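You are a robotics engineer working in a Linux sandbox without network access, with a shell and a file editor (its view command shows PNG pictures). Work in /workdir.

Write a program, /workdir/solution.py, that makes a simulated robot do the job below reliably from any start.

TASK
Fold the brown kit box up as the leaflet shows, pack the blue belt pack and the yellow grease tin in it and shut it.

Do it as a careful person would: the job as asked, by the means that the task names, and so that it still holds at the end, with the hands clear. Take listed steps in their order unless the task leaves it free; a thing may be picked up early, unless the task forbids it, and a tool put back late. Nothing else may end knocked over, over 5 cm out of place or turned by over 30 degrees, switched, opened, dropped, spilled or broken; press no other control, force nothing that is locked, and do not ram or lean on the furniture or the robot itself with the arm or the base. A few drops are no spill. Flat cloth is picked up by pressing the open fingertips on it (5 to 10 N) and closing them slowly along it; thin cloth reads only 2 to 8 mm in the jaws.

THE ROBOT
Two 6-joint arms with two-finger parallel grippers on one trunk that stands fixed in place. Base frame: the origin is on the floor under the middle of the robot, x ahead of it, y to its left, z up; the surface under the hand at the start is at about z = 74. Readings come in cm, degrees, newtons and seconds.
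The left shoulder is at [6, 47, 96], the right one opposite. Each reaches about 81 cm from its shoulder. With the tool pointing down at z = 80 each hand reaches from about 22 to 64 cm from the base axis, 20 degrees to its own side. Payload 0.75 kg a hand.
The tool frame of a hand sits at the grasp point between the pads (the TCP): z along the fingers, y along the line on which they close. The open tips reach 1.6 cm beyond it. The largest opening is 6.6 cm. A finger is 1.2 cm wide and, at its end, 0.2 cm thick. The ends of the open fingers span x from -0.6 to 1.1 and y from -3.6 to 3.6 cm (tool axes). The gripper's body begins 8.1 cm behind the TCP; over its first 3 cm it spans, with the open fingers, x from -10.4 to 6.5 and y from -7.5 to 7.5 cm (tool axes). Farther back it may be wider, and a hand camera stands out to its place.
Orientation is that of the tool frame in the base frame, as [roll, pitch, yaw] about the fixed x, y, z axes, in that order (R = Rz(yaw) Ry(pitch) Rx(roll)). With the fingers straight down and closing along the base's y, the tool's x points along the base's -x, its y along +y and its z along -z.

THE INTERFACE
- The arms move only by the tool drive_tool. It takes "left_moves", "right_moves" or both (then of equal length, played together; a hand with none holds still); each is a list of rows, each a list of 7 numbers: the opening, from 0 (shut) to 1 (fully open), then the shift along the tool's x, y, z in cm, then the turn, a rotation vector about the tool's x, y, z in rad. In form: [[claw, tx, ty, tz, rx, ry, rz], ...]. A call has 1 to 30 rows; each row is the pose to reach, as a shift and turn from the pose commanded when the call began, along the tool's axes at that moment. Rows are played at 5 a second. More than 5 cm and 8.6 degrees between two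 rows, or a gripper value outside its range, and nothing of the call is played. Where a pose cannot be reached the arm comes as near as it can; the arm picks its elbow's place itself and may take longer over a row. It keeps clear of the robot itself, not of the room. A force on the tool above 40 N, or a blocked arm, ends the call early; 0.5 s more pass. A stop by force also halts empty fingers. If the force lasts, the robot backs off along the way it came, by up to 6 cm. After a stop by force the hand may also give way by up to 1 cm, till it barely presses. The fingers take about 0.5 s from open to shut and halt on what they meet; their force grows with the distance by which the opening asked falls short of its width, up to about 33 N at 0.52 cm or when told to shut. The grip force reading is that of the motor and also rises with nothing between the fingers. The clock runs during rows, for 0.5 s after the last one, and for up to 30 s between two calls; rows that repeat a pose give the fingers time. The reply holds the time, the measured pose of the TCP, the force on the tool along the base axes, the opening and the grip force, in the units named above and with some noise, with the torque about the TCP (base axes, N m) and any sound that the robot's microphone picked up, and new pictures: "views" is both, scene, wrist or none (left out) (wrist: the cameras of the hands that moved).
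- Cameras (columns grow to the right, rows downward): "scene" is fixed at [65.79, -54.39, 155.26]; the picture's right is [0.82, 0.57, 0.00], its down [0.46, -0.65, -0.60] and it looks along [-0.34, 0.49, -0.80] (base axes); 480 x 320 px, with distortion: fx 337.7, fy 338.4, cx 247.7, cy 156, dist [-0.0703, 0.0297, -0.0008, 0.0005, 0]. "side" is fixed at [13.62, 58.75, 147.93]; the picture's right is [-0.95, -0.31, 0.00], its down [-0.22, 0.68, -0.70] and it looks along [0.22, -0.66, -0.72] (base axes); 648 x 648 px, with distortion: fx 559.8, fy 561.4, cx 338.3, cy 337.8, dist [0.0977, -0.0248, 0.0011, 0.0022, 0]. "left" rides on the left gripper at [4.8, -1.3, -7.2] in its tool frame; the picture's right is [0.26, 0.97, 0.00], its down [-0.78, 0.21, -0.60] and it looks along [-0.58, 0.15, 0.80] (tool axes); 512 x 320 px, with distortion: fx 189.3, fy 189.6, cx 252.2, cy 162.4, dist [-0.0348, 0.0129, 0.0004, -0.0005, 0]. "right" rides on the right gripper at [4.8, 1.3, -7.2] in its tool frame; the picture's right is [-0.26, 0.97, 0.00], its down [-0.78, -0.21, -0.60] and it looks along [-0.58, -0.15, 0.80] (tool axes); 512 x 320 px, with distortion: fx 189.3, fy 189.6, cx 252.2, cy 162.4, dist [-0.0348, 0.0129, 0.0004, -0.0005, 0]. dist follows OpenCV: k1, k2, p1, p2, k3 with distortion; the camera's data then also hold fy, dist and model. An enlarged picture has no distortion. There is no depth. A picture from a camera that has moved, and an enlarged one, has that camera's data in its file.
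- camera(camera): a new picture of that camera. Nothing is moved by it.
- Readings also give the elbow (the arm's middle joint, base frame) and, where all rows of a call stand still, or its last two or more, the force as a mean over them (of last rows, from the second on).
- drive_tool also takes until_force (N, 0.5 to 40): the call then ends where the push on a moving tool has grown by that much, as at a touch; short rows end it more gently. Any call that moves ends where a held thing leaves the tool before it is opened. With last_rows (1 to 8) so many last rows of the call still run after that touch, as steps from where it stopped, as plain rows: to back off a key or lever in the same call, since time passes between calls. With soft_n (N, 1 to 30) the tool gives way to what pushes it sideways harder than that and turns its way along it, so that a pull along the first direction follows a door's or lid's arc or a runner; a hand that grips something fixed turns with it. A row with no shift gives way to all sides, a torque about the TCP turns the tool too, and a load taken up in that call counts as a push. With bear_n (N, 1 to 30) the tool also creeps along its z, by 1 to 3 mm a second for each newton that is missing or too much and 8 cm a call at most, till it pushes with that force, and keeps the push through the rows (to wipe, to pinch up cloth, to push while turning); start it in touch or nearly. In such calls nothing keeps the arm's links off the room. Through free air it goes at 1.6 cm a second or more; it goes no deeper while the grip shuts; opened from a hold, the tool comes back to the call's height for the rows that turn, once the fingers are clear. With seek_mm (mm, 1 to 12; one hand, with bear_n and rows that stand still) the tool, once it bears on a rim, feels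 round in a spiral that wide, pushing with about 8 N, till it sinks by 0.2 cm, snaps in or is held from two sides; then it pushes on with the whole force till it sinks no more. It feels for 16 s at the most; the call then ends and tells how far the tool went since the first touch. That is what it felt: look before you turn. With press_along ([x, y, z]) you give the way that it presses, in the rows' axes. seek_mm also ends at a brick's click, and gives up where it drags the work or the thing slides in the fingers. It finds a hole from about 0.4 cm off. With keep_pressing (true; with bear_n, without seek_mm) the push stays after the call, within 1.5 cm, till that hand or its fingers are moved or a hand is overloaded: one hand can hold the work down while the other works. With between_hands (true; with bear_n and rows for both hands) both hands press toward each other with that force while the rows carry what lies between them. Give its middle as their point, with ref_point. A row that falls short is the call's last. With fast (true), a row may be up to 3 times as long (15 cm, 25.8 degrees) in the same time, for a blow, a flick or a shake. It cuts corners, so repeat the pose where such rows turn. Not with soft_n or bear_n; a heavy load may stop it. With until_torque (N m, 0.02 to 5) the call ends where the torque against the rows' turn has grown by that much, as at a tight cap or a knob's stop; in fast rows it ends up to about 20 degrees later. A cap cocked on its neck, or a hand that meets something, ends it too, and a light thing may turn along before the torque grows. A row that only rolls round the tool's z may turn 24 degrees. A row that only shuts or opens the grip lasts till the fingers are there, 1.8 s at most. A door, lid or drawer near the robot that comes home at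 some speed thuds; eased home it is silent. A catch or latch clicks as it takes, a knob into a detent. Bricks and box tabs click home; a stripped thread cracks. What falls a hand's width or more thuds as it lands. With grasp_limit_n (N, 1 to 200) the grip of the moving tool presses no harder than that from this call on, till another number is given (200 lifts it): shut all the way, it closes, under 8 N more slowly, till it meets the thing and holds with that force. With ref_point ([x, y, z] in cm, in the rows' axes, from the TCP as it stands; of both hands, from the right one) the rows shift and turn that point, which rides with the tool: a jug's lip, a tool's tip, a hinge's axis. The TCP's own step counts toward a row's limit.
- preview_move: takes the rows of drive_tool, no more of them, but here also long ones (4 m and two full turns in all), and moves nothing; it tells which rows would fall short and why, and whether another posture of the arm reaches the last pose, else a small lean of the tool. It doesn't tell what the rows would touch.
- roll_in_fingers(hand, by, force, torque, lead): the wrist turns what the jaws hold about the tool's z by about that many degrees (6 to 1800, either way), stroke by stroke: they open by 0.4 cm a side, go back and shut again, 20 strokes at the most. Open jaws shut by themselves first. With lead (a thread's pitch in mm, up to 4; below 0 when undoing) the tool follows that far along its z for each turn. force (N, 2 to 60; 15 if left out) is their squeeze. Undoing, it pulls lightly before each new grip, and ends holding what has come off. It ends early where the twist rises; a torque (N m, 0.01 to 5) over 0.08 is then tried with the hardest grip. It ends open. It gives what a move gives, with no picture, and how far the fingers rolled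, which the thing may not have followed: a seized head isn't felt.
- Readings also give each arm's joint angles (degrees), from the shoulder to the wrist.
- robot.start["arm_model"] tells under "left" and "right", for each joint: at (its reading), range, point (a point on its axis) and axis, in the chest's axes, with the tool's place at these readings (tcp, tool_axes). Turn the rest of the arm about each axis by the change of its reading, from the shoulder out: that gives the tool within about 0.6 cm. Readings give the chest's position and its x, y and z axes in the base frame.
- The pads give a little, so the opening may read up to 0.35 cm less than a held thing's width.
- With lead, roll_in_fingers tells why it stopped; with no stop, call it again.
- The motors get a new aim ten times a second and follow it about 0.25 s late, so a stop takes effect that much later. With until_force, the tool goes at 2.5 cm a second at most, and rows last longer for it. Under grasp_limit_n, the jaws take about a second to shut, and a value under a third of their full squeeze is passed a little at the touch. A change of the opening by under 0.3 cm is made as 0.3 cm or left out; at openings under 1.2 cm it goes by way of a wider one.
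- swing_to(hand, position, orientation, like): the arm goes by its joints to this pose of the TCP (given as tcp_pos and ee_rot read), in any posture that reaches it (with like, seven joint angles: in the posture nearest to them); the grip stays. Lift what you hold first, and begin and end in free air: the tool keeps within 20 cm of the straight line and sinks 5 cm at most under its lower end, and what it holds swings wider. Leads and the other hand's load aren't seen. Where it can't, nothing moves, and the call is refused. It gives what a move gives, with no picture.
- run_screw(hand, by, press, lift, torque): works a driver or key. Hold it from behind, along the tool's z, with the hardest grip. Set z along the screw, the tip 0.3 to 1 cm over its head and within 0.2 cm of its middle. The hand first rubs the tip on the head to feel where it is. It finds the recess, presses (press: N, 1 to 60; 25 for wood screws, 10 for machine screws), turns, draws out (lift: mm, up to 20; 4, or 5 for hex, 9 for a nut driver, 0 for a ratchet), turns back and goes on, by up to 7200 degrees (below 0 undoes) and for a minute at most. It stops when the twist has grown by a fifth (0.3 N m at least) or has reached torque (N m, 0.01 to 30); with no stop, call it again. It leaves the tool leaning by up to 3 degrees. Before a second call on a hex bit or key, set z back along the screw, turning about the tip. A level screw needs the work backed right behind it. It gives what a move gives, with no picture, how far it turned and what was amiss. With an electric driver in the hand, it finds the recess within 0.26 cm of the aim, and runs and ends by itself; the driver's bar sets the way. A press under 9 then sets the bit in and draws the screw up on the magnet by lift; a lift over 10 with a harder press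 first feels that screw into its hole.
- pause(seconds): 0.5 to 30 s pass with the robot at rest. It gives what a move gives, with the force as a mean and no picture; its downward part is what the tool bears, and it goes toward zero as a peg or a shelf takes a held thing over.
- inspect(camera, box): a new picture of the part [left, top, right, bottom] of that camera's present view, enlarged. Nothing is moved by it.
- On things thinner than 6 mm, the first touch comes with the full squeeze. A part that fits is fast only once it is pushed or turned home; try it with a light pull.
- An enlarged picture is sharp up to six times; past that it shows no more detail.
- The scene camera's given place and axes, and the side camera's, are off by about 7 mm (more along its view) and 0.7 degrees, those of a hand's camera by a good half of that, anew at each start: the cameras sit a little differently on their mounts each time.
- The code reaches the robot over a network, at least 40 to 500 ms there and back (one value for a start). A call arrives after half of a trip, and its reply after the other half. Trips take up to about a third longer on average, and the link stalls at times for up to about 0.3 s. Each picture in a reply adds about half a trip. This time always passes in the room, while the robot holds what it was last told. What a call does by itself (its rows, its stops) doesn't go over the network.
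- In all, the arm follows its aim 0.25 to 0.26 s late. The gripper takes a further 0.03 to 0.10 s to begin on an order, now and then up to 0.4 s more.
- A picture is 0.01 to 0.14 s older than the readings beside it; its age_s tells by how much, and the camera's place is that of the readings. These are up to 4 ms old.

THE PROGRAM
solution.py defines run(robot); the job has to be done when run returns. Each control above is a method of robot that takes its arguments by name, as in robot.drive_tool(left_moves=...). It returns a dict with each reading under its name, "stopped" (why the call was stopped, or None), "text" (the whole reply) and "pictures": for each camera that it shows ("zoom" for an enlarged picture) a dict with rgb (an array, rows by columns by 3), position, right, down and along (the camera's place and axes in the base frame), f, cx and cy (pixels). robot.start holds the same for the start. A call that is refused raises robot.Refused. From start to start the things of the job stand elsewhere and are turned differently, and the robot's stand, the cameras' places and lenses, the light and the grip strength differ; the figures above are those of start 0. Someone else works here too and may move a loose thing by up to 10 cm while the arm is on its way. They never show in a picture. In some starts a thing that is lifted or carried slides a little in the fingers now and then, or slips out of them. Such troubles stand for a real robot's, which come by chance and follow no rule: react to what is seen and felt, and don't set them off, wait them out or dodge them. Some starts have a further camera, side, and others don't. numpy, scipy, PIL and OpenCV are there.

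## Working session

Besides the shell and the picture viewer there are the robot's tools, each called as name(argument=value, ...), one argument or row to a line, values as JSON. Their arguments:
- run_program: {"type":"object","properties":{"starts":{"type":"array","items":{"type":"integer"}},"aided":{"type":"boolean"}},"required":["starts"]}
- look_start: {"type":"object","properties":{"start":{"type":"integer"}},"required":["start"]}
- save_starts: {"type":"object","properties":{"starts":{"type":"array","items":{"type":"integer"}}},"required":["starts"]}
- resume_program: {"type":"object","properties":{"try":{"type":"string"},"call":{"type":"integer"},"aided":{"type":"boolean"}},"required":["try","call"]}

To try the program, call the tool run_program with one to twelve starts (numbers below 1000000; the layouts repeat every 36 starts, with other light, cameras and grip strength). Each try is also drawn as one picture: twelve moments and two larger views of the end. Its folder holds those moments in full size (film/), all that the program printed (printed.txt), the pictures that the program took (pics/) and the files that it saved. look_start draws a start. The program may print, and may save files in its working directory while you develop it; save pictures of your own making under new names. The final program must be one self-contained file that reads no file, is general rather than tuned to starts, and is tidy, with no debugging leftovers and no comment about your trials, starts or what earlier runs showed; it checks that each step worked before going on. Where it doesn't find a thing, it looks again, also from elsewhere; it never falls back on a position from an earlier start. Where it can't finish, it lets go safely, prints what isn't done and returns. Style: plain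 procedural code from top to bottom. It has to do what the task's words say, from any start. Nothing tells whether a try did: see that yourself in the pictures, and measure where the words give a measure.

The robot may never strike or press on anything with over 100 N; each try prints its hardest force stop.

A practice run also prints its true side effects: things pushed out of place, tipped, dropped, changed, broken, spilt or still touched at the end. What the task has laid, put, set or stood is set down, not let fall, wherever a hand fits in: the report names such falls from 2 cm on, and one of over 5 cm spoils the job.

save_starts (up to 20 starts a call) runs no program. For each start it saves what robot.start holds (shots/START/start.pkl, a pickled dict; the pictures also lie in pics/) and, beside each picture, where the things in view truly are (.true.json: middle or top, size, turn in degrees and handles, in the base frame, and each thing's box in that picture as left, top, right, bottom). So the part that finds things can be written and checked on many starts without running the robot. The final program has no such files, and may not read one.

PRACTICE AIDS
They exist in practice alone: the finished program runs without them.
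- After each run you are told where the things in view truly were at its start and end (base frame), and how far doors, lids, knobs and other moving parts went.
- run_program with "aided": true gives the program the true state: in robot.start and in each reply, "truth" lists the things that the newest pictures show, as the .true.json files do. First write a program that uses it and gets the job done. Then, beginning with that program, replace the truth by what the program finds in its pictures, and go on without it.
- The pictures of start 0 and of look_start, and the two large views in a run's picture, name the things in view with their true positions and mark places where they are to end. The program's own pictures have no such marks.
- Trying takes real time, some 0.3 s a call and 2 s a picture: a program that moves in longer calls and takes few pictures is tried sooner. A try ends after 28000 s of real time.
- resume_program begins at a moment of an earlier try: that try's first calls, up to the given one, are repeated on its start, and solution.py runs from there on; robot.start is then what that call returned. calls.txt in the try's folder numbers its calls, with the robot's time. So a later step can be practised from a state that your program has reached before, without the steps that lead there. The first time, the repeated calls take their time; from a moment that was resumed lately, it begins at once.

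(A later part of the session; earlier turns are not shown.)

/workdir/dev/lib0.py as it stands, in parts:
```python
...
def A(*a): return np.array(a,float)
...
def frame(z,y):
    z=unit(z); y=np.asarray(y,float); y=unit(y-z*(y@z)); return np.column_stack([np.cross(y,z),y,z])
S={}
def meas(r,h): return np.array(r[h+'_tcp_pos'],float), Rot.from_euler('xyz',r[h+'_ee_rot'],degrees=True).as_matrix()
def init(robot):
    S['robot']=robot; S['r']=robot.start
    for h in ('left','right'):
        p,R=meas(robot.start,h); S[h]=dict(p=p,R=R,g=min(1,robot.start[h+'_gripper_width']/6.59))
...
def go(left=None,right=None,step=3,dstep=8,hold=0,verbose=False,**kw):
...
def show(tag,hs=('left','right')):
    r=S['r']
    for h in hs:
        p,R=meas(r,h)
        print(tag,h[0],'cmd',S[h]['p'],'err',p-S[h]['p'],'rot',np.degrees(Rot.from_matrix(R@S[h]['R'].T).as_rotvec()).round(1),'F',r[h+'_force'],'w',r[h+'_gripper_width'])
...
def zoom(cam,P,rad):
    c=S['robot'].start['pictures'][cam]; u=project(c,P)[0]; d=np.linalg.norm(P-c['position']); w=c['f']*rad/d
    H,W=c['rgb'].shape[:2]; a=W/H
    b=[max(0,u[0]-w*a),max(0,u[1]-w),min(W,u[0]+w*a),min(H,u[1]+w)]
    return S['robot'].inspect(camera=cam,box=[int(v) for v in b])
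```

View /workdir/v/a.png

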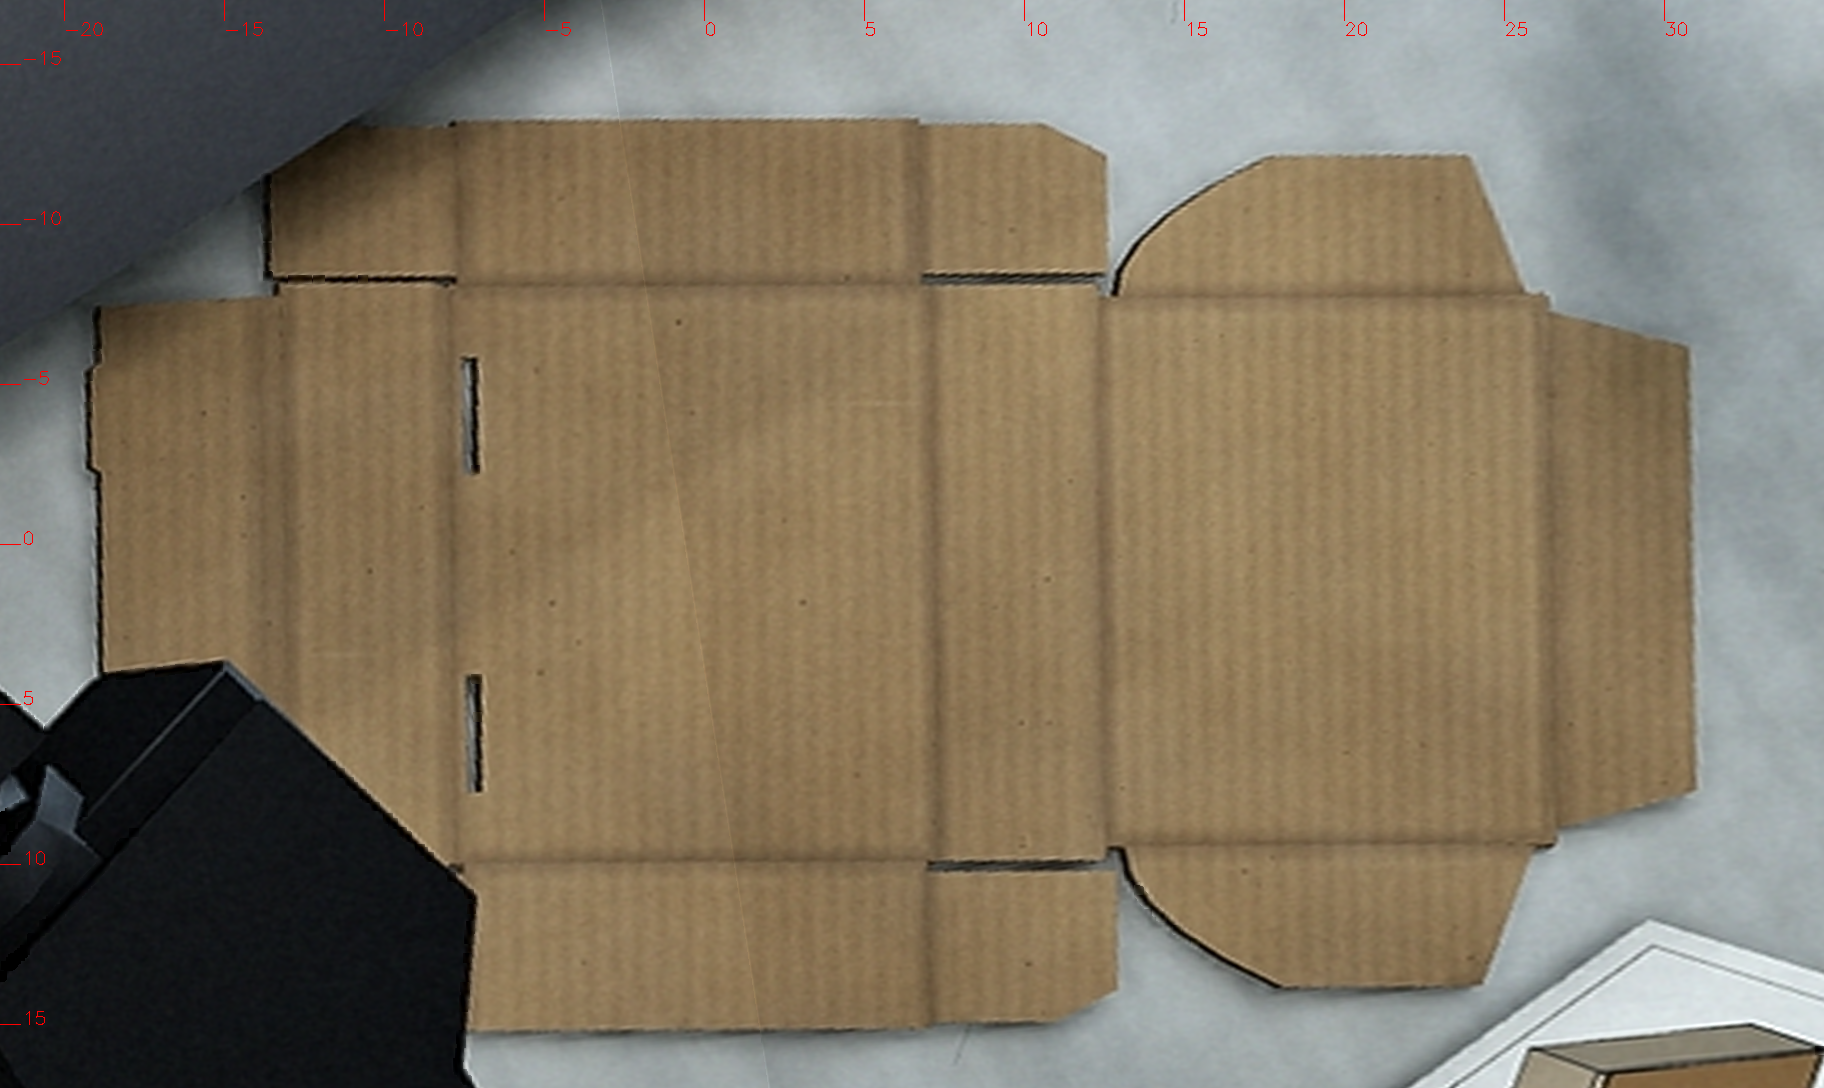

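```bash
cd /workdir; cat > dev/lib1.py <<'E'
TR={}
def upd(r):
    for t in r.get('truth',[]): TR[t['name'].replace('brown kit box ','')]=t
SH={'left side':'LS','right side':'RS','left front ear':'LF','right front ear':'RF','left back ear':'LB','right back ear':'RB','front wall':'FW','wall top':'WT','inner wall':'IW','back wall':'BW','lid':'LID','left lid wing':'LW','right lid wing':'RW','lid flap':'FL'}
def ang(tag=''):
    r=S['r']; upd(r); names=[t['name'].replace('brown kit box ','') for t in r.get('truth',[])]
    b=TR['brown kit box']
    print(tag,'box',b['centre'],b['yaw'],b['tilt'],' '.join(f"{s}={TR[n]['now']:.0f}" for n,s in SH.items() if n in names and abs(TR[n]['now'])>0.6), '?'+','.join(s for n,s in SH.items() if n not in names))
def boxframe():
    upd(S['r']); b=TR['brown kit box']; a=np.radians(b['yaw'])
    S['B']=(A(*b['centre'][:2],74.0),Rot.from_rotvec([0,0,a]).as_matrix())
def W(x,y,z): return S['B'][0]+S['B'][1]@A(x,y,z)
def V(x,y,z): return S['B'][1]@A(x,y,z)
def tip(p,R,g,side=0):
    return (p-R@A(0.25,side*(g*3.3),1.6),R,g)
def tilt(t,az): t,az=np.radians([t,az]); return A(np.sin(t)*np.cos(az),np.sin(t)*np.sin(az),-np.cos(t))
def tipnow(h,side=0):
    p,R=meas(S['r'],h); q=p+R@A(0.25,side*S['r'][h+'_gripper_width']/2,1.6); return S['B'][1].T@(q-S['B'][0])
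E
cat > dev/e3.py <<'E'
def run(robot):
    init(robot); boxframe(); ang()
    RL=frame(V(*tilt(25,-70)),V(1,0,0)*1.0)
    RL=frame(V(*tilt(25,-90)),V(1,0,0))
    go(left=[tip(W(0,3,8),RL,1)]); 
    go(left=[tip(W(0,3,1),RL,1)],hold=2); show('l',['left'])
    go(left=[tip(W(0,3,-1.5),RL,1)],step=0.5,hold=2); show('l',['left']); print(tipnow('left'))
    RR=frame(V(*tilt(45,90)),V(-1,0,0))
    # far finger is -y side
    sd=-1
    go(right=[tip(W(16,-3,8),RR,1,sd)]); 
    go(right=[tip(W(16,-3,1.5),RR,1,sd)],hold=2); show('r',['right'])
    ang()
    print(S['r']['right_joint angles'],S['r']['left_joint angles'])
    RR=frame(V(*tilt(45,90)),V(-1,0,0.25))
    go(right=[tip(W(16,-3,-0.5),RR,1,sd)],step=0.5,hold=2); show('r',['right']); print(tipnow('right',sd))
    zoom('scene',W(10,0,3),9)
    go(right=[tip(W(13.8,-3,-0.5),RR,1,sd)],step=0.5,hold=2); show('r',['right']); print(tipnow('right',sd)); ang()
    zoom('scene',W(10,0,3),9)
    for a in (15,30,45,60,75,90,105,120,135,100,60):
        r=4.6; t=np.radians(a)
        go(right=[tip(W(9.15+r*np.cos(t),-3,r*np.sin(t)-0.5),RR,1,sd)],step=0.5,hold=1); show('r',['right']); print(tipnow('right',sd)); ang(a)
        if a in (15,45,90,135): zoom('scene',W(10,0,3),9)
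    go(right=[tip(W(14,-3,10),RR,1,sd)]); ang()
    S['r']=robot.pause(seconds=10); ang()
E
cat dev/lib0.py dev/lib1.py dev/e3.py > solution.py
cat > dev/mont.py <<'E'
import sys,glob,cv2,numpy as np,os
# mont.py run pattern cols width [from to]
run=sys.argv[1]
if run=='last': run=sorted(glob.glob('runs/*'))[-1]
else: run=glob.glob(f'runs/{run}*')[0]
fs=sorted(glob.glob(f'{run}/{sys.argv[2]}')); n=int(sys.argv[3]); W=int(sys.argv[4])
if len(sys.argv)>5: fs=fs[int(sys.argv[5]):int(sys.argv[6])]
ims=[]
H=None
for f in fs:
    im=cv2.imread(f); H=H or int(W*im.shape[0]/im.shape[1]); k=min(W/im.shape[1],H/im.shape[0])
    im=cv2.resize(im,None,fx=k,fy=k,interpolation=cv2.INTER_AREA)[:H,:W]; o=np.zeros((H,W,3),np.uint8); o[:im.shape[0],:im.shape[1]]=im
    o=(255*(o/255)**0.75).astype(np.uint8)
    cv2.putText(o,os.path.basename(f)[:-4],(3,14),0,0.5,(0,255,255),1); ims.append(o)
while len(ims)%n: ims.append(ims[0]*0)
cv2.imwrite('v/a.png',np.vstack([np.hstack(ims[i:i+n]) for i in range(0,len(ims),n)]))
E
```

```text
(no output)
```

run_program(
  starts=[23],
  aided=true,
)

```text
start 23: the program ran to its end; ended at 54 s after 26 calls; force stops 0; side effects: kit box is still touched; picture: runs/006_start23/film.png
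truly, at the start (base frame, cm): brown kit box middle [36.5, 3.2, 74.1], turned 11.0 degrees; blue belt pack middle [40.3, -35.9, 75.0], turned 58.0 degrees; brown kit box inside top [36.5, 3.4, 74.3], turned 11.0 degrees; yellow grease tin middle [55.9, -21.4, 75.0], turned -32.0 degrees; brown kit box left side middle [24.9, 1.0, 74.1], turned to 0.0 degrees (shut 90.0, open 0.0); brown kit box inner wall middle [39.5, -12.8, 74.1], turned to -0.0 degrees (shut 90.0, open 0.0); brown kit box left back ear middle [23.0, 11.1, 74.1], turned to 0.0 degrees (shut 90.0, open 0.0); brown kit box back wall middle [34.6, 13.3, 74.1], turned to -0.0 degrees (shut 90.0, open 0.0); brown kit box wall top middle [38.9, -9.9, 74.1], turned to -0.0 degrees (shut 90.0, open 0.0); brown kit box left front ear middle [26.8, -9.0, 74.1], turned to -0.0 degrees (shut 90.0, open 0.0); brown kit box front wall middle [38.4, -7.0, 74.1], turned to -0.0 degrees (shut 90.0, open 0.0); brown kit box left lid wing middle [22.2, 21.3, 74.1], turned to 0.0 degrees (shut 90.0, open 0.0); brown kit box lid middle [32.8, 23.0, 74.1], turned to 0.0 degrees (shut 90.0, open 0.0); brown kit box right side middle [48.1, 5.4, 74.1], turned to 0.0 degrees (shut 90.0, open 0.0); brown kit box right back ear middle [46.2, 15.4, 74.1], turned to 0.0 degrees (shut 90.0, open 0.0); brown kit box right front ear middle [50.0, -4.7, 74.1], turned to -0.0 degrees (shut 90.0, open 0.0)
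truly, at the end (base frame, cm): brown kit box middle [36.6, 1.7, 74.1], turned 7.0 degrees; blue belt pack middle [40.3, -35.9, 75.0], turned 58.0 degrees; brown kit box inside top [36.6, 1.9, 74.3], turned 7.0 degrees; yellow grease tin middle [55.9, -21.4, 75.0], turned -32.0 degrees; brown kit box back wall middle [35.3, 12.0, 74.2], turned to 0.1 degrees (shut 90.0, open 0.0); brown kit box right side middle [48.3, 3.2, 74.3], turned to 3.9 degrees (shut 90.0, open 0.0); brown kit box left side middle [24.9, 0.2, 74.2], turned to 0.2 degrees (shut 90.0, open 0.0); brown kit box left back ear middle [23.6, 10.4, 74.2], turned to 0.1 degrees (shut 90.0, open 0.0); brown kit box front wall middle [37.9, -8.5, 74.2], turned to 0.3 degrees (shut 90.0, open 0.0); brown kit box right front ear middle [49.6, -7.0, 74.3], turned to 0.0 degrees (shut 90.0, open 0.0); brown kit box right back ear middle [47.0, 13.4, 74.3], turned to 0.2 degrees (shut 90.0, open 0.0); brown kit box wall top middle [38.3, -11.5, 74.2], turned to -0.0 degrees (shut 90.0, open 0.0); brown kit box lid middle [34.1, 21.7, 74.2], turned to -0.1 degrees (shut 90.0, open 0.0); brown kit box left front ear middle [26.2, -9.9, 74.2], turned to -0.0 degrees (shut 90.0, open 0.0); brown kit box inner wall middle [38.7, -14.4, 74.2], turned to -0.0 degrees (shut 90.0, open 0.0); brown kit box left lid wing middle [23.4, 20.7, 74.2], turned to 0.0 degrees (shut 90.0, open 0.0)
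truly, parts that move: brown kit box left side turns from 90 (shut) to 0 (open) degrees: 0 at the start, 0 to 0.2 on the way, 0.2 at the end; brown kit box inner wall turns from 90 (shut) to 0 (open) degrees: -0 at the start, -0 to -0 on the way, -0 at the end; brown kit box left back ear turns from 90 (shut) to 0 (open) degrees: 0 at the start, 0 to 0.1 on the way, 0.1 at the end; brown kit box back wall turns from 90 (shut) to 0 (open) degrees: -0 at the start, -0 to 0.1 on the way, 0.1 at the end; brown kit box wall top turns from 90 (shut) to 0 (open) degrees: -0 at the start, -0 to -0 on the way, -0 at the end; brown kit box left front ear turns from 90 (shut) to 0 (open) degrees: -0 at the start, -0 to -0 on the way, -0 at the end; brown kit box front wall turns from 90 (shut) to 0 (open) degrees: -0 at the start, -0 to 0.3 on the way, 0.3 at the end; brown kit box left lid wing turns from 90 (shut) to 0 (open) degrees: 0 at the start, 0 to 0 on the way, 0 at the end
1] F [0.7, 0.3, 2.3] w 6.6
l l cmd [35.84  6.59 74.06] err [ 0.31 -0.89  2.18] rot [-2.  -0.7  0.2] F [-7.1, 10.7, 24.4] w 6.6
[0.14 2.01 0.7 ]
r r cmd [49.72  1.74 76.81] err [-0.41  0.15 -0.16] rot [-0.6  0.4  0.6] F [-9.7, -7.8, 3.0] w 6.6
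 box [36.9, 2.5, 74.1] 11.0 0  ?RW,FL
[37.3, 68.3, 0.0, 42.6, 48.5, 57.8, -87.0] [48.9, 37.3, 0.0, 100.6, 36.6, 22.0, -61.8]
r r cmd [49.74  2.16 75.21] err [0.12 0.01 0.53] rot [ 0.1 -1.   0.6] F [0.1, -1.2, 3.5] w 6.6
[16.15 -2.98  0.08]
r r cmd [47.58  1.74 75.21] err [ 1.37 -0.25  0.54] rot [ 0.7 -0.8 -1.3] F [12.0, 7.7, 1.4] w 6.6
[15.14 -3.56  0.1 ]
 box [37.0, 2.5, 74.1] 11.0 0  ?RW,FL
r r cmd [47.37  1.7  76.4 ] err [ 0.98 -0.57 -0.59] rot [-0.2 -0.1 -1. ] F [11.3, 6.5, -2.2] w 6.6
[14.45 -3.8   0.1 ]
15 box [37.0, 2.4, 74.1] 11.0 0  ?RW,FL
r r cmd [46.92  1.61 77.51] err [ 1.23 -1.   -1.17] rot [-0.7  0.1 -1.5] F [13.6, 8.0, -6.3] w 6.6
[14.16 -4.32  0.61]
30 box [36.9, 2.2, 74.1] 10.0 0 RS=6 ?RW,FL
r r cmd [46.21  1.47 78.46] err [ 1.64 -1.46 -1.42] rot [-1.2  0.2 -2.2] F [16.2, 7.1, -7.2] w 6.6
[13.74 -4.9   1.3 ]
45 box [36.7, 1.9, 74.1] 8.0 0 RS=13 ?RW,FL
r r cmd [45.27  1.29 79.2 ] err [-0.09 -0.08 -1.25] rot [-1.1  0.7  0. ] F [8.3, 7.4, -4.1] w 6.6
[11.32 -3.09  2.18]
60 box [36.6, 1.8, 74.1] 7.0 0 RS=4 ?RW,FL
r r cmd [44.18  1.08 79.65] err [ 0.2  -0.39 -1.34] rot [-1.2  1.  -0.3] F [7.9, 7.2, -3.7] w 6.6
[10.43 -3.46  2.52]
75 box [36.6, 1.8, 74.1] 7.0 0 RS=4 ?RW,FL
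r r cmd [43.01  0.85 79.81] err [ 0.2  -0.4  -1.26] rot [-1.1  0.9 -0.3] F [7.7, 6.2, -4.3] w 6.6
[ 9.24 -3.47  2.77]
90 box [36.6, 1.8, 74.1] 7.0 0 RS=4 ?RW,FL
r r cmd [41.84  0.62 79.65] err [ 0.19 -0.34 -1.14] rot [-1.1  0.7 -0.3] F [7.2, 5.2, -3.4] w 6.6
[ 8.05 -3.42  2.74]
105 box [36.6, 1.7, 74.1] 7.0 0 RS=4 ?RW,FL
r r cmd [40.75  0.41 79.2 ] err [ 0.23 -0.38 -1.2 ] rot [-1.1  0.7 -0.3] F [8.0, 6.0, -3.8] w 6.6
[ 6.97 -3.46  2.23]
120 box [36.6, 1.7, 74.1] 7.0 0 RS=4 ?RW,FL
r r cmd [39.82  0.23 78.46] err [ 0.26 -0.31 -1.11] rot [-1.   0.7 -0.3] F [7.4, 6.3, -4.7] w 6.6
[ 6.07 -3.4   1.58]
135 box [36.6, 1.7, 74.1] 7.0 0 RS=4 ?RW,FL
r r cmd [42.23  0.7  79.74] err [-0.4   0.13 -0.03] rot [-0.3 -0.   0.5] F [-6.9, -5.8, 2.6] w 6.6
[ 7.98 -2.78  3.99]
100 box [36.6, 1.7, 74.1] 7.0 0 RS=4 ?RW,FL
r r cmd [45.27  1.29 79.2 ] err [-0.42  0.17 -0.1 ] rot [-0.3  0.   0.5] F [-8.0, -6.5, 2.4] w 6.6
[11.06 -2.73  3.38]
60 box [36.6, 1.7, 74.1] 7.0 0 RS=4 ?RW,FL
 box [36.6, 1.7, 74.1] 7.0 0 RS=4 ?RW,FL
 box [36.6, 1.7, 74.1] 7.0 0 RS=4 ?RW,FL
```

```bash
cd /workdir; cat $(ls -d runs/* | tail -1)/printed.txt; python3 dev/mont.py last 'pics/*zoom.png' 3 480
```

```text
 box [36.5, 3.2, 74.1] 11.0 0  ?RW,FL
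l l cmd [35.84  6.59 76.56] err [-0.01 -0.36  0.66] rot [-0.6 -0.4  0.1] F [0.7, 0.3, 2.3] w 6.6
l l cmd [35.84  6.59 74.06] err [ 0.31 -0.89  2.18] rot [-2.  -0.7  0.2] F [-7.1, 10.7, 24.4] w 6.6
[0.14 2.01 0.7 ]
r r cmd [49.72  1.74 76.81] err [-0.41  0.15 -0.16] rot [-0.6  0.4  0.6] F [-9.7, -7.8, 3.0] w 6.6
 box [36.9, 2.5, 74.1] 11.0 0  ?RW,FL
[37.3, 68.3, 0.0, 42.6, 48.5, 57.8, -87.0] [48.9, 37.3, 0.0, 100.6, 36.6, 22.0, -61.8]
r r cmd [49.74  2.16 75.21] err [0.12 0.01 0.53] rot [ 0.1 -1.   0.6] F [0.1, -1.2, 3.5] w 6.6
[16.15 -2.98  0.08]
r r cmd [47.58  1.74 75.21] err [ 1.37 -0.25  0.54] rot [ 0.7 -0.8 -1.3] F [12.0, 7.7, 1.4] w 6.6
[15.14 -3.56  0.1 ]
 box [37.0, 2.5, 74.1] 11.0 0  ?RW,FL
r r cmd [47.37  1.7  76.4 ] err [ 0.98 -0.57 -0.59] rot [-0.2 -0.1 -1. ] F [11.3, 6.5, -2.2] w 6.6
[14.45 -3.8   0.1 ]
15 box [37.0, 2.4, 74.1] 11.0 0  ?RW,FL
r r cmd [46.92  1.61 77.51] err [ 1.23 -1.   -1.17] rot [-0.7  0.1 -1.5] F [13.6, 8.0, -6.3] w 6.6
[14.16 -4.32  0.61]
30 box [36.9, 2.2, 74.1] 10.0 0 RS=6 ?RW,FL
r r cmd [46.21  1.47 78.46] err [ 1.64 -1.46 -1.42] rot [-1.2  0.2 -2.2] F [16.2, 7.1, -7.2] w 6.6
[13.74 -4.9   1.3 ]
45 box [36.7, 1.9, 74.1] 8.0 0 RS=13 ?RW,FL
r r cmd [45.27  1.29 79.2 ] err [-0.09 -0.08 -1.25] rot [-1.1  0.7  0. ] F [8.3, 7.4, -4.1] w 6.6
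[11.32 -3.09  2.18]
60 box [36.6, 1.8, 74.1] 7.0 0 RS=4 ?RW,FL
r r cmd [44.18  1.08 79.65] err [ 0.2  -0.39 -1.34] rot [-1.2  1.  -0.3] F [7.9, 7.2, -3.7] w 6.6
[10.43 -3.46  2.52]
75 box [36.6, 1.8, 74.1] 7.0 0 RS=4 ?RW,FL
r r cmd [43.01  0.85 79.81] err [ 0.2  -0.4  -1.26] rot [-1.1  0.9 -0.3] F [7.7, 6.2, -4.3] w 6.6
[ 9.24 -3.47  2.77]
90 box [36.6, 1.8, 74.1] 7.0 0 RS=4 ?RW,FL
r r cmd [41.84  0.62 79.65] err [ 0.19 -0.34 -1.14] rot [-1.1  0.7 -0.3] F [7.2, 5.2, -3.4] w 6.6
[ 8.05 -3.42  2.74]
105 box [36.6, 1.7, 74.1] 7.0 0 RS=4 ?RW,FL
r r cmd [40.75  0.41 79.2 ] err [ 0.23 -0.38 -1.2 ] rot [-1.1  0.7 -0.3] F [8.0, 6.0, -3.8] w 6.6
[ 6.97 -3.46  2.23]
120 box [36.6, 1.7, 74.1] 7.0 0 RS=4 ?RW,FL
r r cmd [39.82  0.23 78.46] err [ 0.26 -0.31 -1.11] rot [-1.   0.7 -0.3] F [7.4, 6.3, -4.7] w 6.6
[ 6.07 -3.4   1.58]
135 box [36.6, 1.7, 74.1] 7.0 0 RS=4 ?RW,FL
r r cmd [42.23  0.7  79.74] err [-0.4   0.13 -0.03] rot [-0.3 -0.   0.5] F [-6.9, -5.8, 2.6] w 6.6
[ 7.98 -2.78  3.99]
100 box [36.6, 1.7, 74.1] 7.0 0 RS=4 ?RW,FL
r r cmd [45.27  1.29 79.2 ] err [-0.42  0.17 -0.1 ] rot [-0.3  0.   0.5] F [-8.0, -6.5, 2.4] w 6.6
[11.06 -2.73  3.38]
60 box [36.6, 1.7, 74.1] 7.0 0 RS=4 ?RW,FL
 box [36.6, 1.7, 74.1] 7.0 0 RS=4 ?RW,FL
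 box [36.6, 1.7, 74.1] 7.0 0 RS=4 ?RW,FL
```

View /workdir/v/a.png

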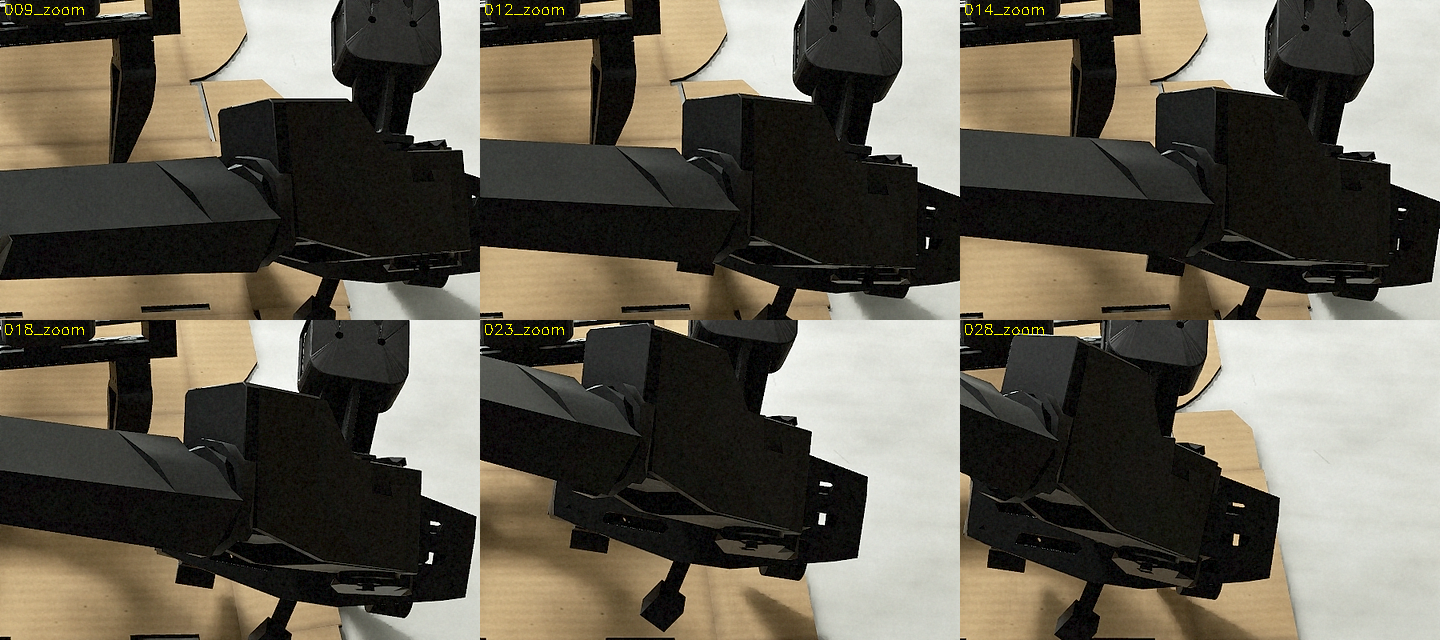

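```bash
cd /workdir; cat > dev/kin.py <<'E'
UPPER, BEND, FORE, HAND = 30.594, np.arctan2(6, 30), 30.0, 19.97
QLO = np.radians([-175, -104, 2, -175, -105, -175]); QHI = np.radians([175, 70, 178, 175, 126, 175])
def rx(a): c,s=np.cos(a),np.sin(a); return np.array([[1,0,0],[0,c,-s],[0,s,c]])
def ry(a): c,s=np.cos(a),np.sin(a); return np.array([[c,0,s],[0,1,0],[-s,0,c]])
def rz(a): c,s=np.cos(a),np.sin(a); return np.array([[c,-s,0],[s,c,0],[0,0,1]])
SG={'left':-1,'right':1}
def shoulder(h): return A(6,-47*SG[h],96)
def fk(h,q,full=False):
    s=SG[h]; R1=rz(s*q[0])
    e=shoulder(h)+R1@ry(q[1]+BEND)@A(0,0,UPPER)
    R3=R1@ry(q[1]+q[2]); w=e+R3@A(0,0,FORE)
    R=R3@rz(s*q[3])@ry(q[4])@rz(s*q[5])
    p=w+R[:,2]*HAND
    return (p,R,e,w) if full else (p,R)
def ik(h,p,R,like):
    s=SG[h]; w=p-R[:,2]*HAND-shoulder(h)
    q0=s*np.arctan2(w[1],w[0]); d=np.linalg.norm(w)
    if d>UPPER+FORE-0.01: return None
    a=np.arccos((UPPER**2+d*d-FORE**2)/(2*UPPER*d)); b=np.arccos((UPPER**2+FORE**2-d*d)/(2*UPPER*FORE))
    q1=np.arccos(w[2]/d)-a-BEND; q2=np.pi-b+BEND
    M=(rz(s*q0)@ry(q1+q2)).T@R
    best=None
    for k in (1,-1):
        q=A(q0,q1,q2,s*np.arctan2(k*M[1,2],k*M[0,2]),k*np.arccos(np.clip(M[2,2],-1,1)),s*np.arctan2(k*M[2,1],-k*M[2,0]))
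        if best is None or np.abs(q-like).sum()<np.abs(best-like).sum(): best=q
    return best
def joints(r,h): return np.radians(np.delete(r[h+'_joint angles'],2))
E
cat > dev/t2.py <<'E'
exec(open('dev/lib0.py').read()); exec(open('dev/kin.py').read())
for s in (0,5,21,9):
    d=pickle.load(open(f'shots/{s}/start.pkl','rb'))
    for h in ('left','right'):
        q=np.radians(np.delete(d['arm_model'][h]['at'],2)); p,R=fk(h,q); pm,Rm=meas(d,h)
        print(s,h,p-pm,np.degrees(Rot.from_matrix(R@Rm.T).as_rotvec()),np.degrees(ik(h,pm,Rm,q)-q), d['chest position'])
print(fk('right',np.radians([62.0, 42.4, 58.5, -30.8, 94.5, 115.8]))[0],Rot.from_matrix(fk('right',np.radians([62.0, 42.4, 58.5, -30.8, 94.5, 115.8]))[1]).as_euler('xyz',degrees=True),'[38.16, -8.27, 91.96] [-179.3, 34.4, 128.1]')
print(fk('left',np.radians([48.9, 37.3, 100.6, 36.6, 22.0, -61.8]))[0], A(35.84,6.59,74.06)+A(0.31,-0.89,2.18))
q=np.array([[pickle.load(open(f'shots/{s}/start.pkl','rb'))[h+'_tcp_pos'] for h in ('left','right')] for s in range(36)]); print(q.min(0),q.max(0))
E
python3 dev/t2.py
```

```text
0 left [ 0.02 -0.05 -0.01] [-0.05  0.01 -0.07] [ 0.   -0.09  0.13 -0.04 -0.    0.08] [0.01, -0.0, 96.0]
0 right [0.03 0.04 0.01] [0.02 0.03 0.06] [-0.   -0.11  0.16 -0.03 -0.05  0.06] [0.01, -0.0, 96.0]
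5 left [ 0.01 -0.04 -0.04] [ 0.01  0.04 -0.07] [ 0.01 -0.16  0.22 -0.03 -0.09  0.08] [0.0, -0.01, 96.01]
5 right [0.04 0.02 0.01] [0.01 0.09 0.02] [ 0.02 -0.13  0.15 -0.04 -0.1   0.03] [0.0, -0.01, 96.01]
21 left [ 0.02  0.03 -0.  ] [ 0.03  0.02 -0.06] [ 0.01 -0.05  0.07  0.04 -0.02  0.05] [-0.0, -0.0, 96.0]
21 right [0.05 0.02 0.02] [-0.02  0.08  0.06] [ 0.03 -0.15  0.18 -0.02 -0.1   0.09] [-0.0, -0.0, 96.0]
9 left [ 0.02 -0.03 -0.02] [-0.01  0.07 -0.06] [ 0.03 -0.1   0.09 -0.06 -0.03  0.08] [0.01, -0.01, 96.0]
9 right [ 0.01  0.03 -0.02] [-0.    0.08  0.05] [ 0.02 -0.1   0.1  -0.06 -0.06  0.07] [0.01, -0.01, 96.0]
[38.17 -8.22 91.94] [-179.27   34.3   128.2 ] [38.16, -8.27, 91.96] [-179.3, 34.4, 128.1]
[36.18  5.62 76.2 ] [36.15  5.7  76.24]
[[ 27.91  -2.63  93.57]
 [ 28.59 -73.94  96.78]] [[ 41.09  61.52 106.66]
 [ 46.97  -3.07 107.13]]
```

```bash
cd /workdir; sed -i 's/UPPER, BEND, FORE, HAND = 30.594, np.arctan2(6, 30), 30.0, 19.97/UPPER, BEND, FORE, HAND = 30.585, np.arctan2(5.955, 30), 30.0, 19.97/' dev/kin.py
cat > dev/e4.py <<'E'
import time
def swing(h,p,R,**kw):
    r=S['robot'].swing_to(hand=h,position=[float(v) for v in p],orientation=[float(v) for v in Rot.from_matrix(R).as_euler('xyz',degrees=True)],**kw); S['r']=r
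    S[h]['p'],S[h]['R']=p,R; return r
def run(robot):
    init(robot); boxframe(); rng=np.random.default_rng(1); log=[]
    D=frame([0,0,-1],[0,1,0])
    home={'left':A(30,40,103),'right':A(30,-40,103)}
    for h in home: r=swing(h,home[h],D)
    print(r['text'])
    for h in ('left','right'):
        s=SG[h]
        for i in range(12):
            for _ in range(200):
                p=A(rng.uniform(30,50),rng.uniform(-5,12),rng.uniform(82,92))
                z=tilt(rng.uniform(0,45),s*rng.uniform(0,150)); R=frame(z,[0,1,0])@rz(rng.uniform(-1.5,1.5))
                q=ik(h,p,R,joints(S['r'],h))
                if q is not None and (q>QLO+.1).all() and (q<QHI-.06).all() and q[4]>0.4 and abs(q[3])<1.3: break
            g=i%2
            for j in range(6):
                if j: p=p+rng.normal(size=3)*(1.5 if j<3 else 0.3)*A(.6,.6,1)
                r=go(**{h:[(p,R,g)]},hold=1 if j else 2,views='wrist' if j in(0,2) else 'none',step=3 if j==0 else 1)
                log.append((h,p,R,{k:v for k,v in r.items() if k not in('text','pictures')},r.get('pictures',{})))
        go(**{h:[(home[h],D,1)]})
    pickle.dump(log,open('log.pkl','wb'))
E
cat dev/lib0.py dev/kin.py dev/lib1.py dev/e4.py > solution.py
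```

```text
(no output)
```

run_program(
  starts=[8],
  aided=true,
)

```text
start 8: the program ran to its end; ended at 208 s after 148 calls; force stops 0; side effects: none; picture: runs/007_start8/film.png
truly, at the start (base frame, cm): brown kit box middle [42.3, 4.6, 74.1], turned 9.0 degrees; blue belt pack middle [31.3, -27.8, 75.0], turned -57.0 degrees; brown kit box inside top [42.3, 4.7, 74.3], turned 9.0 degrees; yellow grease tin middle [44.2, -32.5, 75.0], turned -87.0 degrees; brown kit box left side middle [30.6, 2.7, 74.1], turned to -0.0 degrees (shut 90.0, open 0.0); brown kit box left front ear middle [32.3, -7.4, 74.1], turned to -0.0 degrees (shut 90.0, open 0.0); brown kit box left back ear middle [29.0, 12.8, 74.1], turned to 0.0 degrees (shut 90.0, open 0.0); brown kit box front wall middle [43.9, -5.6, 74.1], turned to -0.0 degrees (shut 90.0, open 0.0); brown kit box back wall middle [40.7, 14.8, 74.1], turned to -0.0 degrees (shut 90.0, open 0.0); brown kit box wall top middle [44.4, -8.6, 74.1], turned to -0.0 degrees (shut 90.0, open 0.0); brown kit box inner wall middle [44.9, -11.5, 74.1], turned to -0.0 degrees (shut 90.0, open 0.0); brown kit box right side middle [54.0, 6.4, 74.1], turned to -0.0 degrees (shut 90.0, open 0.0); brown kit box left lid wing middle [28.5, 23.1, 74.1], turned to 0.0 degrees (shut 90.0, open 0.0); brown kit box right front ear middle [55.6, -3.7, 74.1], turned to -0.0 degrees (shut 90.0, open 0.0); brown kit box lid middle [39.2, 24.4, 74.1], turned to 0.0 degrees (shut 90.0, open 0.0); brown kit box right back ear middle [52.4, 16.5, 74.1], turned to 0.0 degrees (shut 90.0, open 0.0)
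truly, at the end (base frame, cm): brown kit box middle [42.3, 4.6, 74.1], turned 9.0 degrees; blue belt pack middle [31.3, -27.8, 75.0], turned -57.0 degrees; brown kit box inside top [42.3, 4.7, 74.3], turned 9.0 degrees; yellow grease tin middle [44.2, -32.5, 75.0], turned -87.0 degrees; brown kit box lid flap middle [37.7, 33.7, 74.1], turned to 0.0 degrees (shut 90.0, open 0.0); brown kit box left lid wing middle [28.5, 23.1, 74.1], turned to 0.0 degrees (shut 90.0, open 0.0); brown kit box lid middle [39.2, 24.4, 74.1], turned to 0.0 degrees (shut 90.0, open 0.0); brown kit box right lid wing middle [49.7, 26.4, 74.1], turned to 0.0 degrees (shut 90.0, open 0.0); brown kit box left back ear middle [29.0, 12.8, 74.1], turned to 0.0 degrees (shut 90.0, open 0.0); brown kit box back wall middle [40.7, 14.8, 74.1], turned to -0.0 degrees (shut 90.0, open 0.0); brown kit box inner wall middle [44.9, -11.5, 74.1], turned to -0.0 degrees (shut 90.0, open 0.0); brown kit box left front ear middle [32.3, -7.4, 74.1], turned to -0.0 degrees (shut 90.0, open 0.0); brown kit box right back ear middle [52.4, 16.5, 74.1], turned to 0.0 degrees (shut 90.0, open 0.0); brown kit box wall top middle [44.4, -8.6, 74.1], turned to -0.0 degrees (shut 90.0, open 0.0)
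truly, parts that move: brown kit box left side turns from 90 (shut) to 0 (open) degrees: -0 at the start, -0 to -0 on the way, -0 at the end; brown kit box left front ear turns from 90 (shut) to 0 (open) degrees: -0 at the start, -0 to -0 on the way, -0 at the end; brown kit box left back ear turns from 90 (shut) to 0 (open) degrees: 0 at the start, 0 to 0 on the way, 0 at the end; brown kit box front wall turns from 90 (shut) to 0 (open) degrees: -0 at the start, -0 to -0 on the way, -0 at the end; brown kit box back wall turns from 90 (shut) to 0 (open) degrees: -0 at the start, -0 to -0 on the way, -0 at the end; brown kit box wall top turns from 90 (shut) to 0 (open) degrees: -0 at the start, -0 to -0 on the way, -0 at the end; brown kit box inner wall turns from 90 (shut) to 0 (open) degrees: -0 at the start, -0 to -0 on the way, -0 at the end; brown kit box right side turns from 90 (shut) to 0 (open) degrees: -0 at the start, -0 to -0 on the way, -0 at the end
time: 3.4
left_tcp_pos: [29.96, 39.85, 102.54]
left_ee_rot: [179.7, -0.9, -179.9]
left_force: [4.3, -2.8, 1.7]
left_ft_torque: [0.0, 0.06, 0.09]
left_gripper_width: 6.59
left_grip_force: 0.2
left_joint angles: [16.6, -19.5, 0.0, 116.8, 0.0, 83.8, 16.6]
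left_elbow: [1.81, 48.3, 126.31]
right_tcp_pos: [30.13, -39.74, 102.59]
right_ee_rot: [-179.8, -0.7, -179.8]
right_force: [4.1, 2.9, 1.9]
right_ft_torque: [0.09, -0.09, -0.09]
right_gripper_width: 6.59
right_grip_force: 0.1
right_joint angles: [16.7, -19.4, 0.0, 116.5, 0.0, 83.7, 16.5]
right_elbow: [1.89, -48.2, 126.3]
chest position: [-0.02, -0.02, 96.01]
chest axes: [[1.0, 0.0, 0.0], [0.0, 1.0, 0.0], [0.0, 0.0, 1.0]]
```

```bash
cd /workdir; ls $(ls -d runs/* | tail -1); python3 dev/mont.py last 'pics/*t.png' 5 384 2 32
```

```text
calls.txt
film
film.png
log.pkl
pics
printed.txt
solution.py
```

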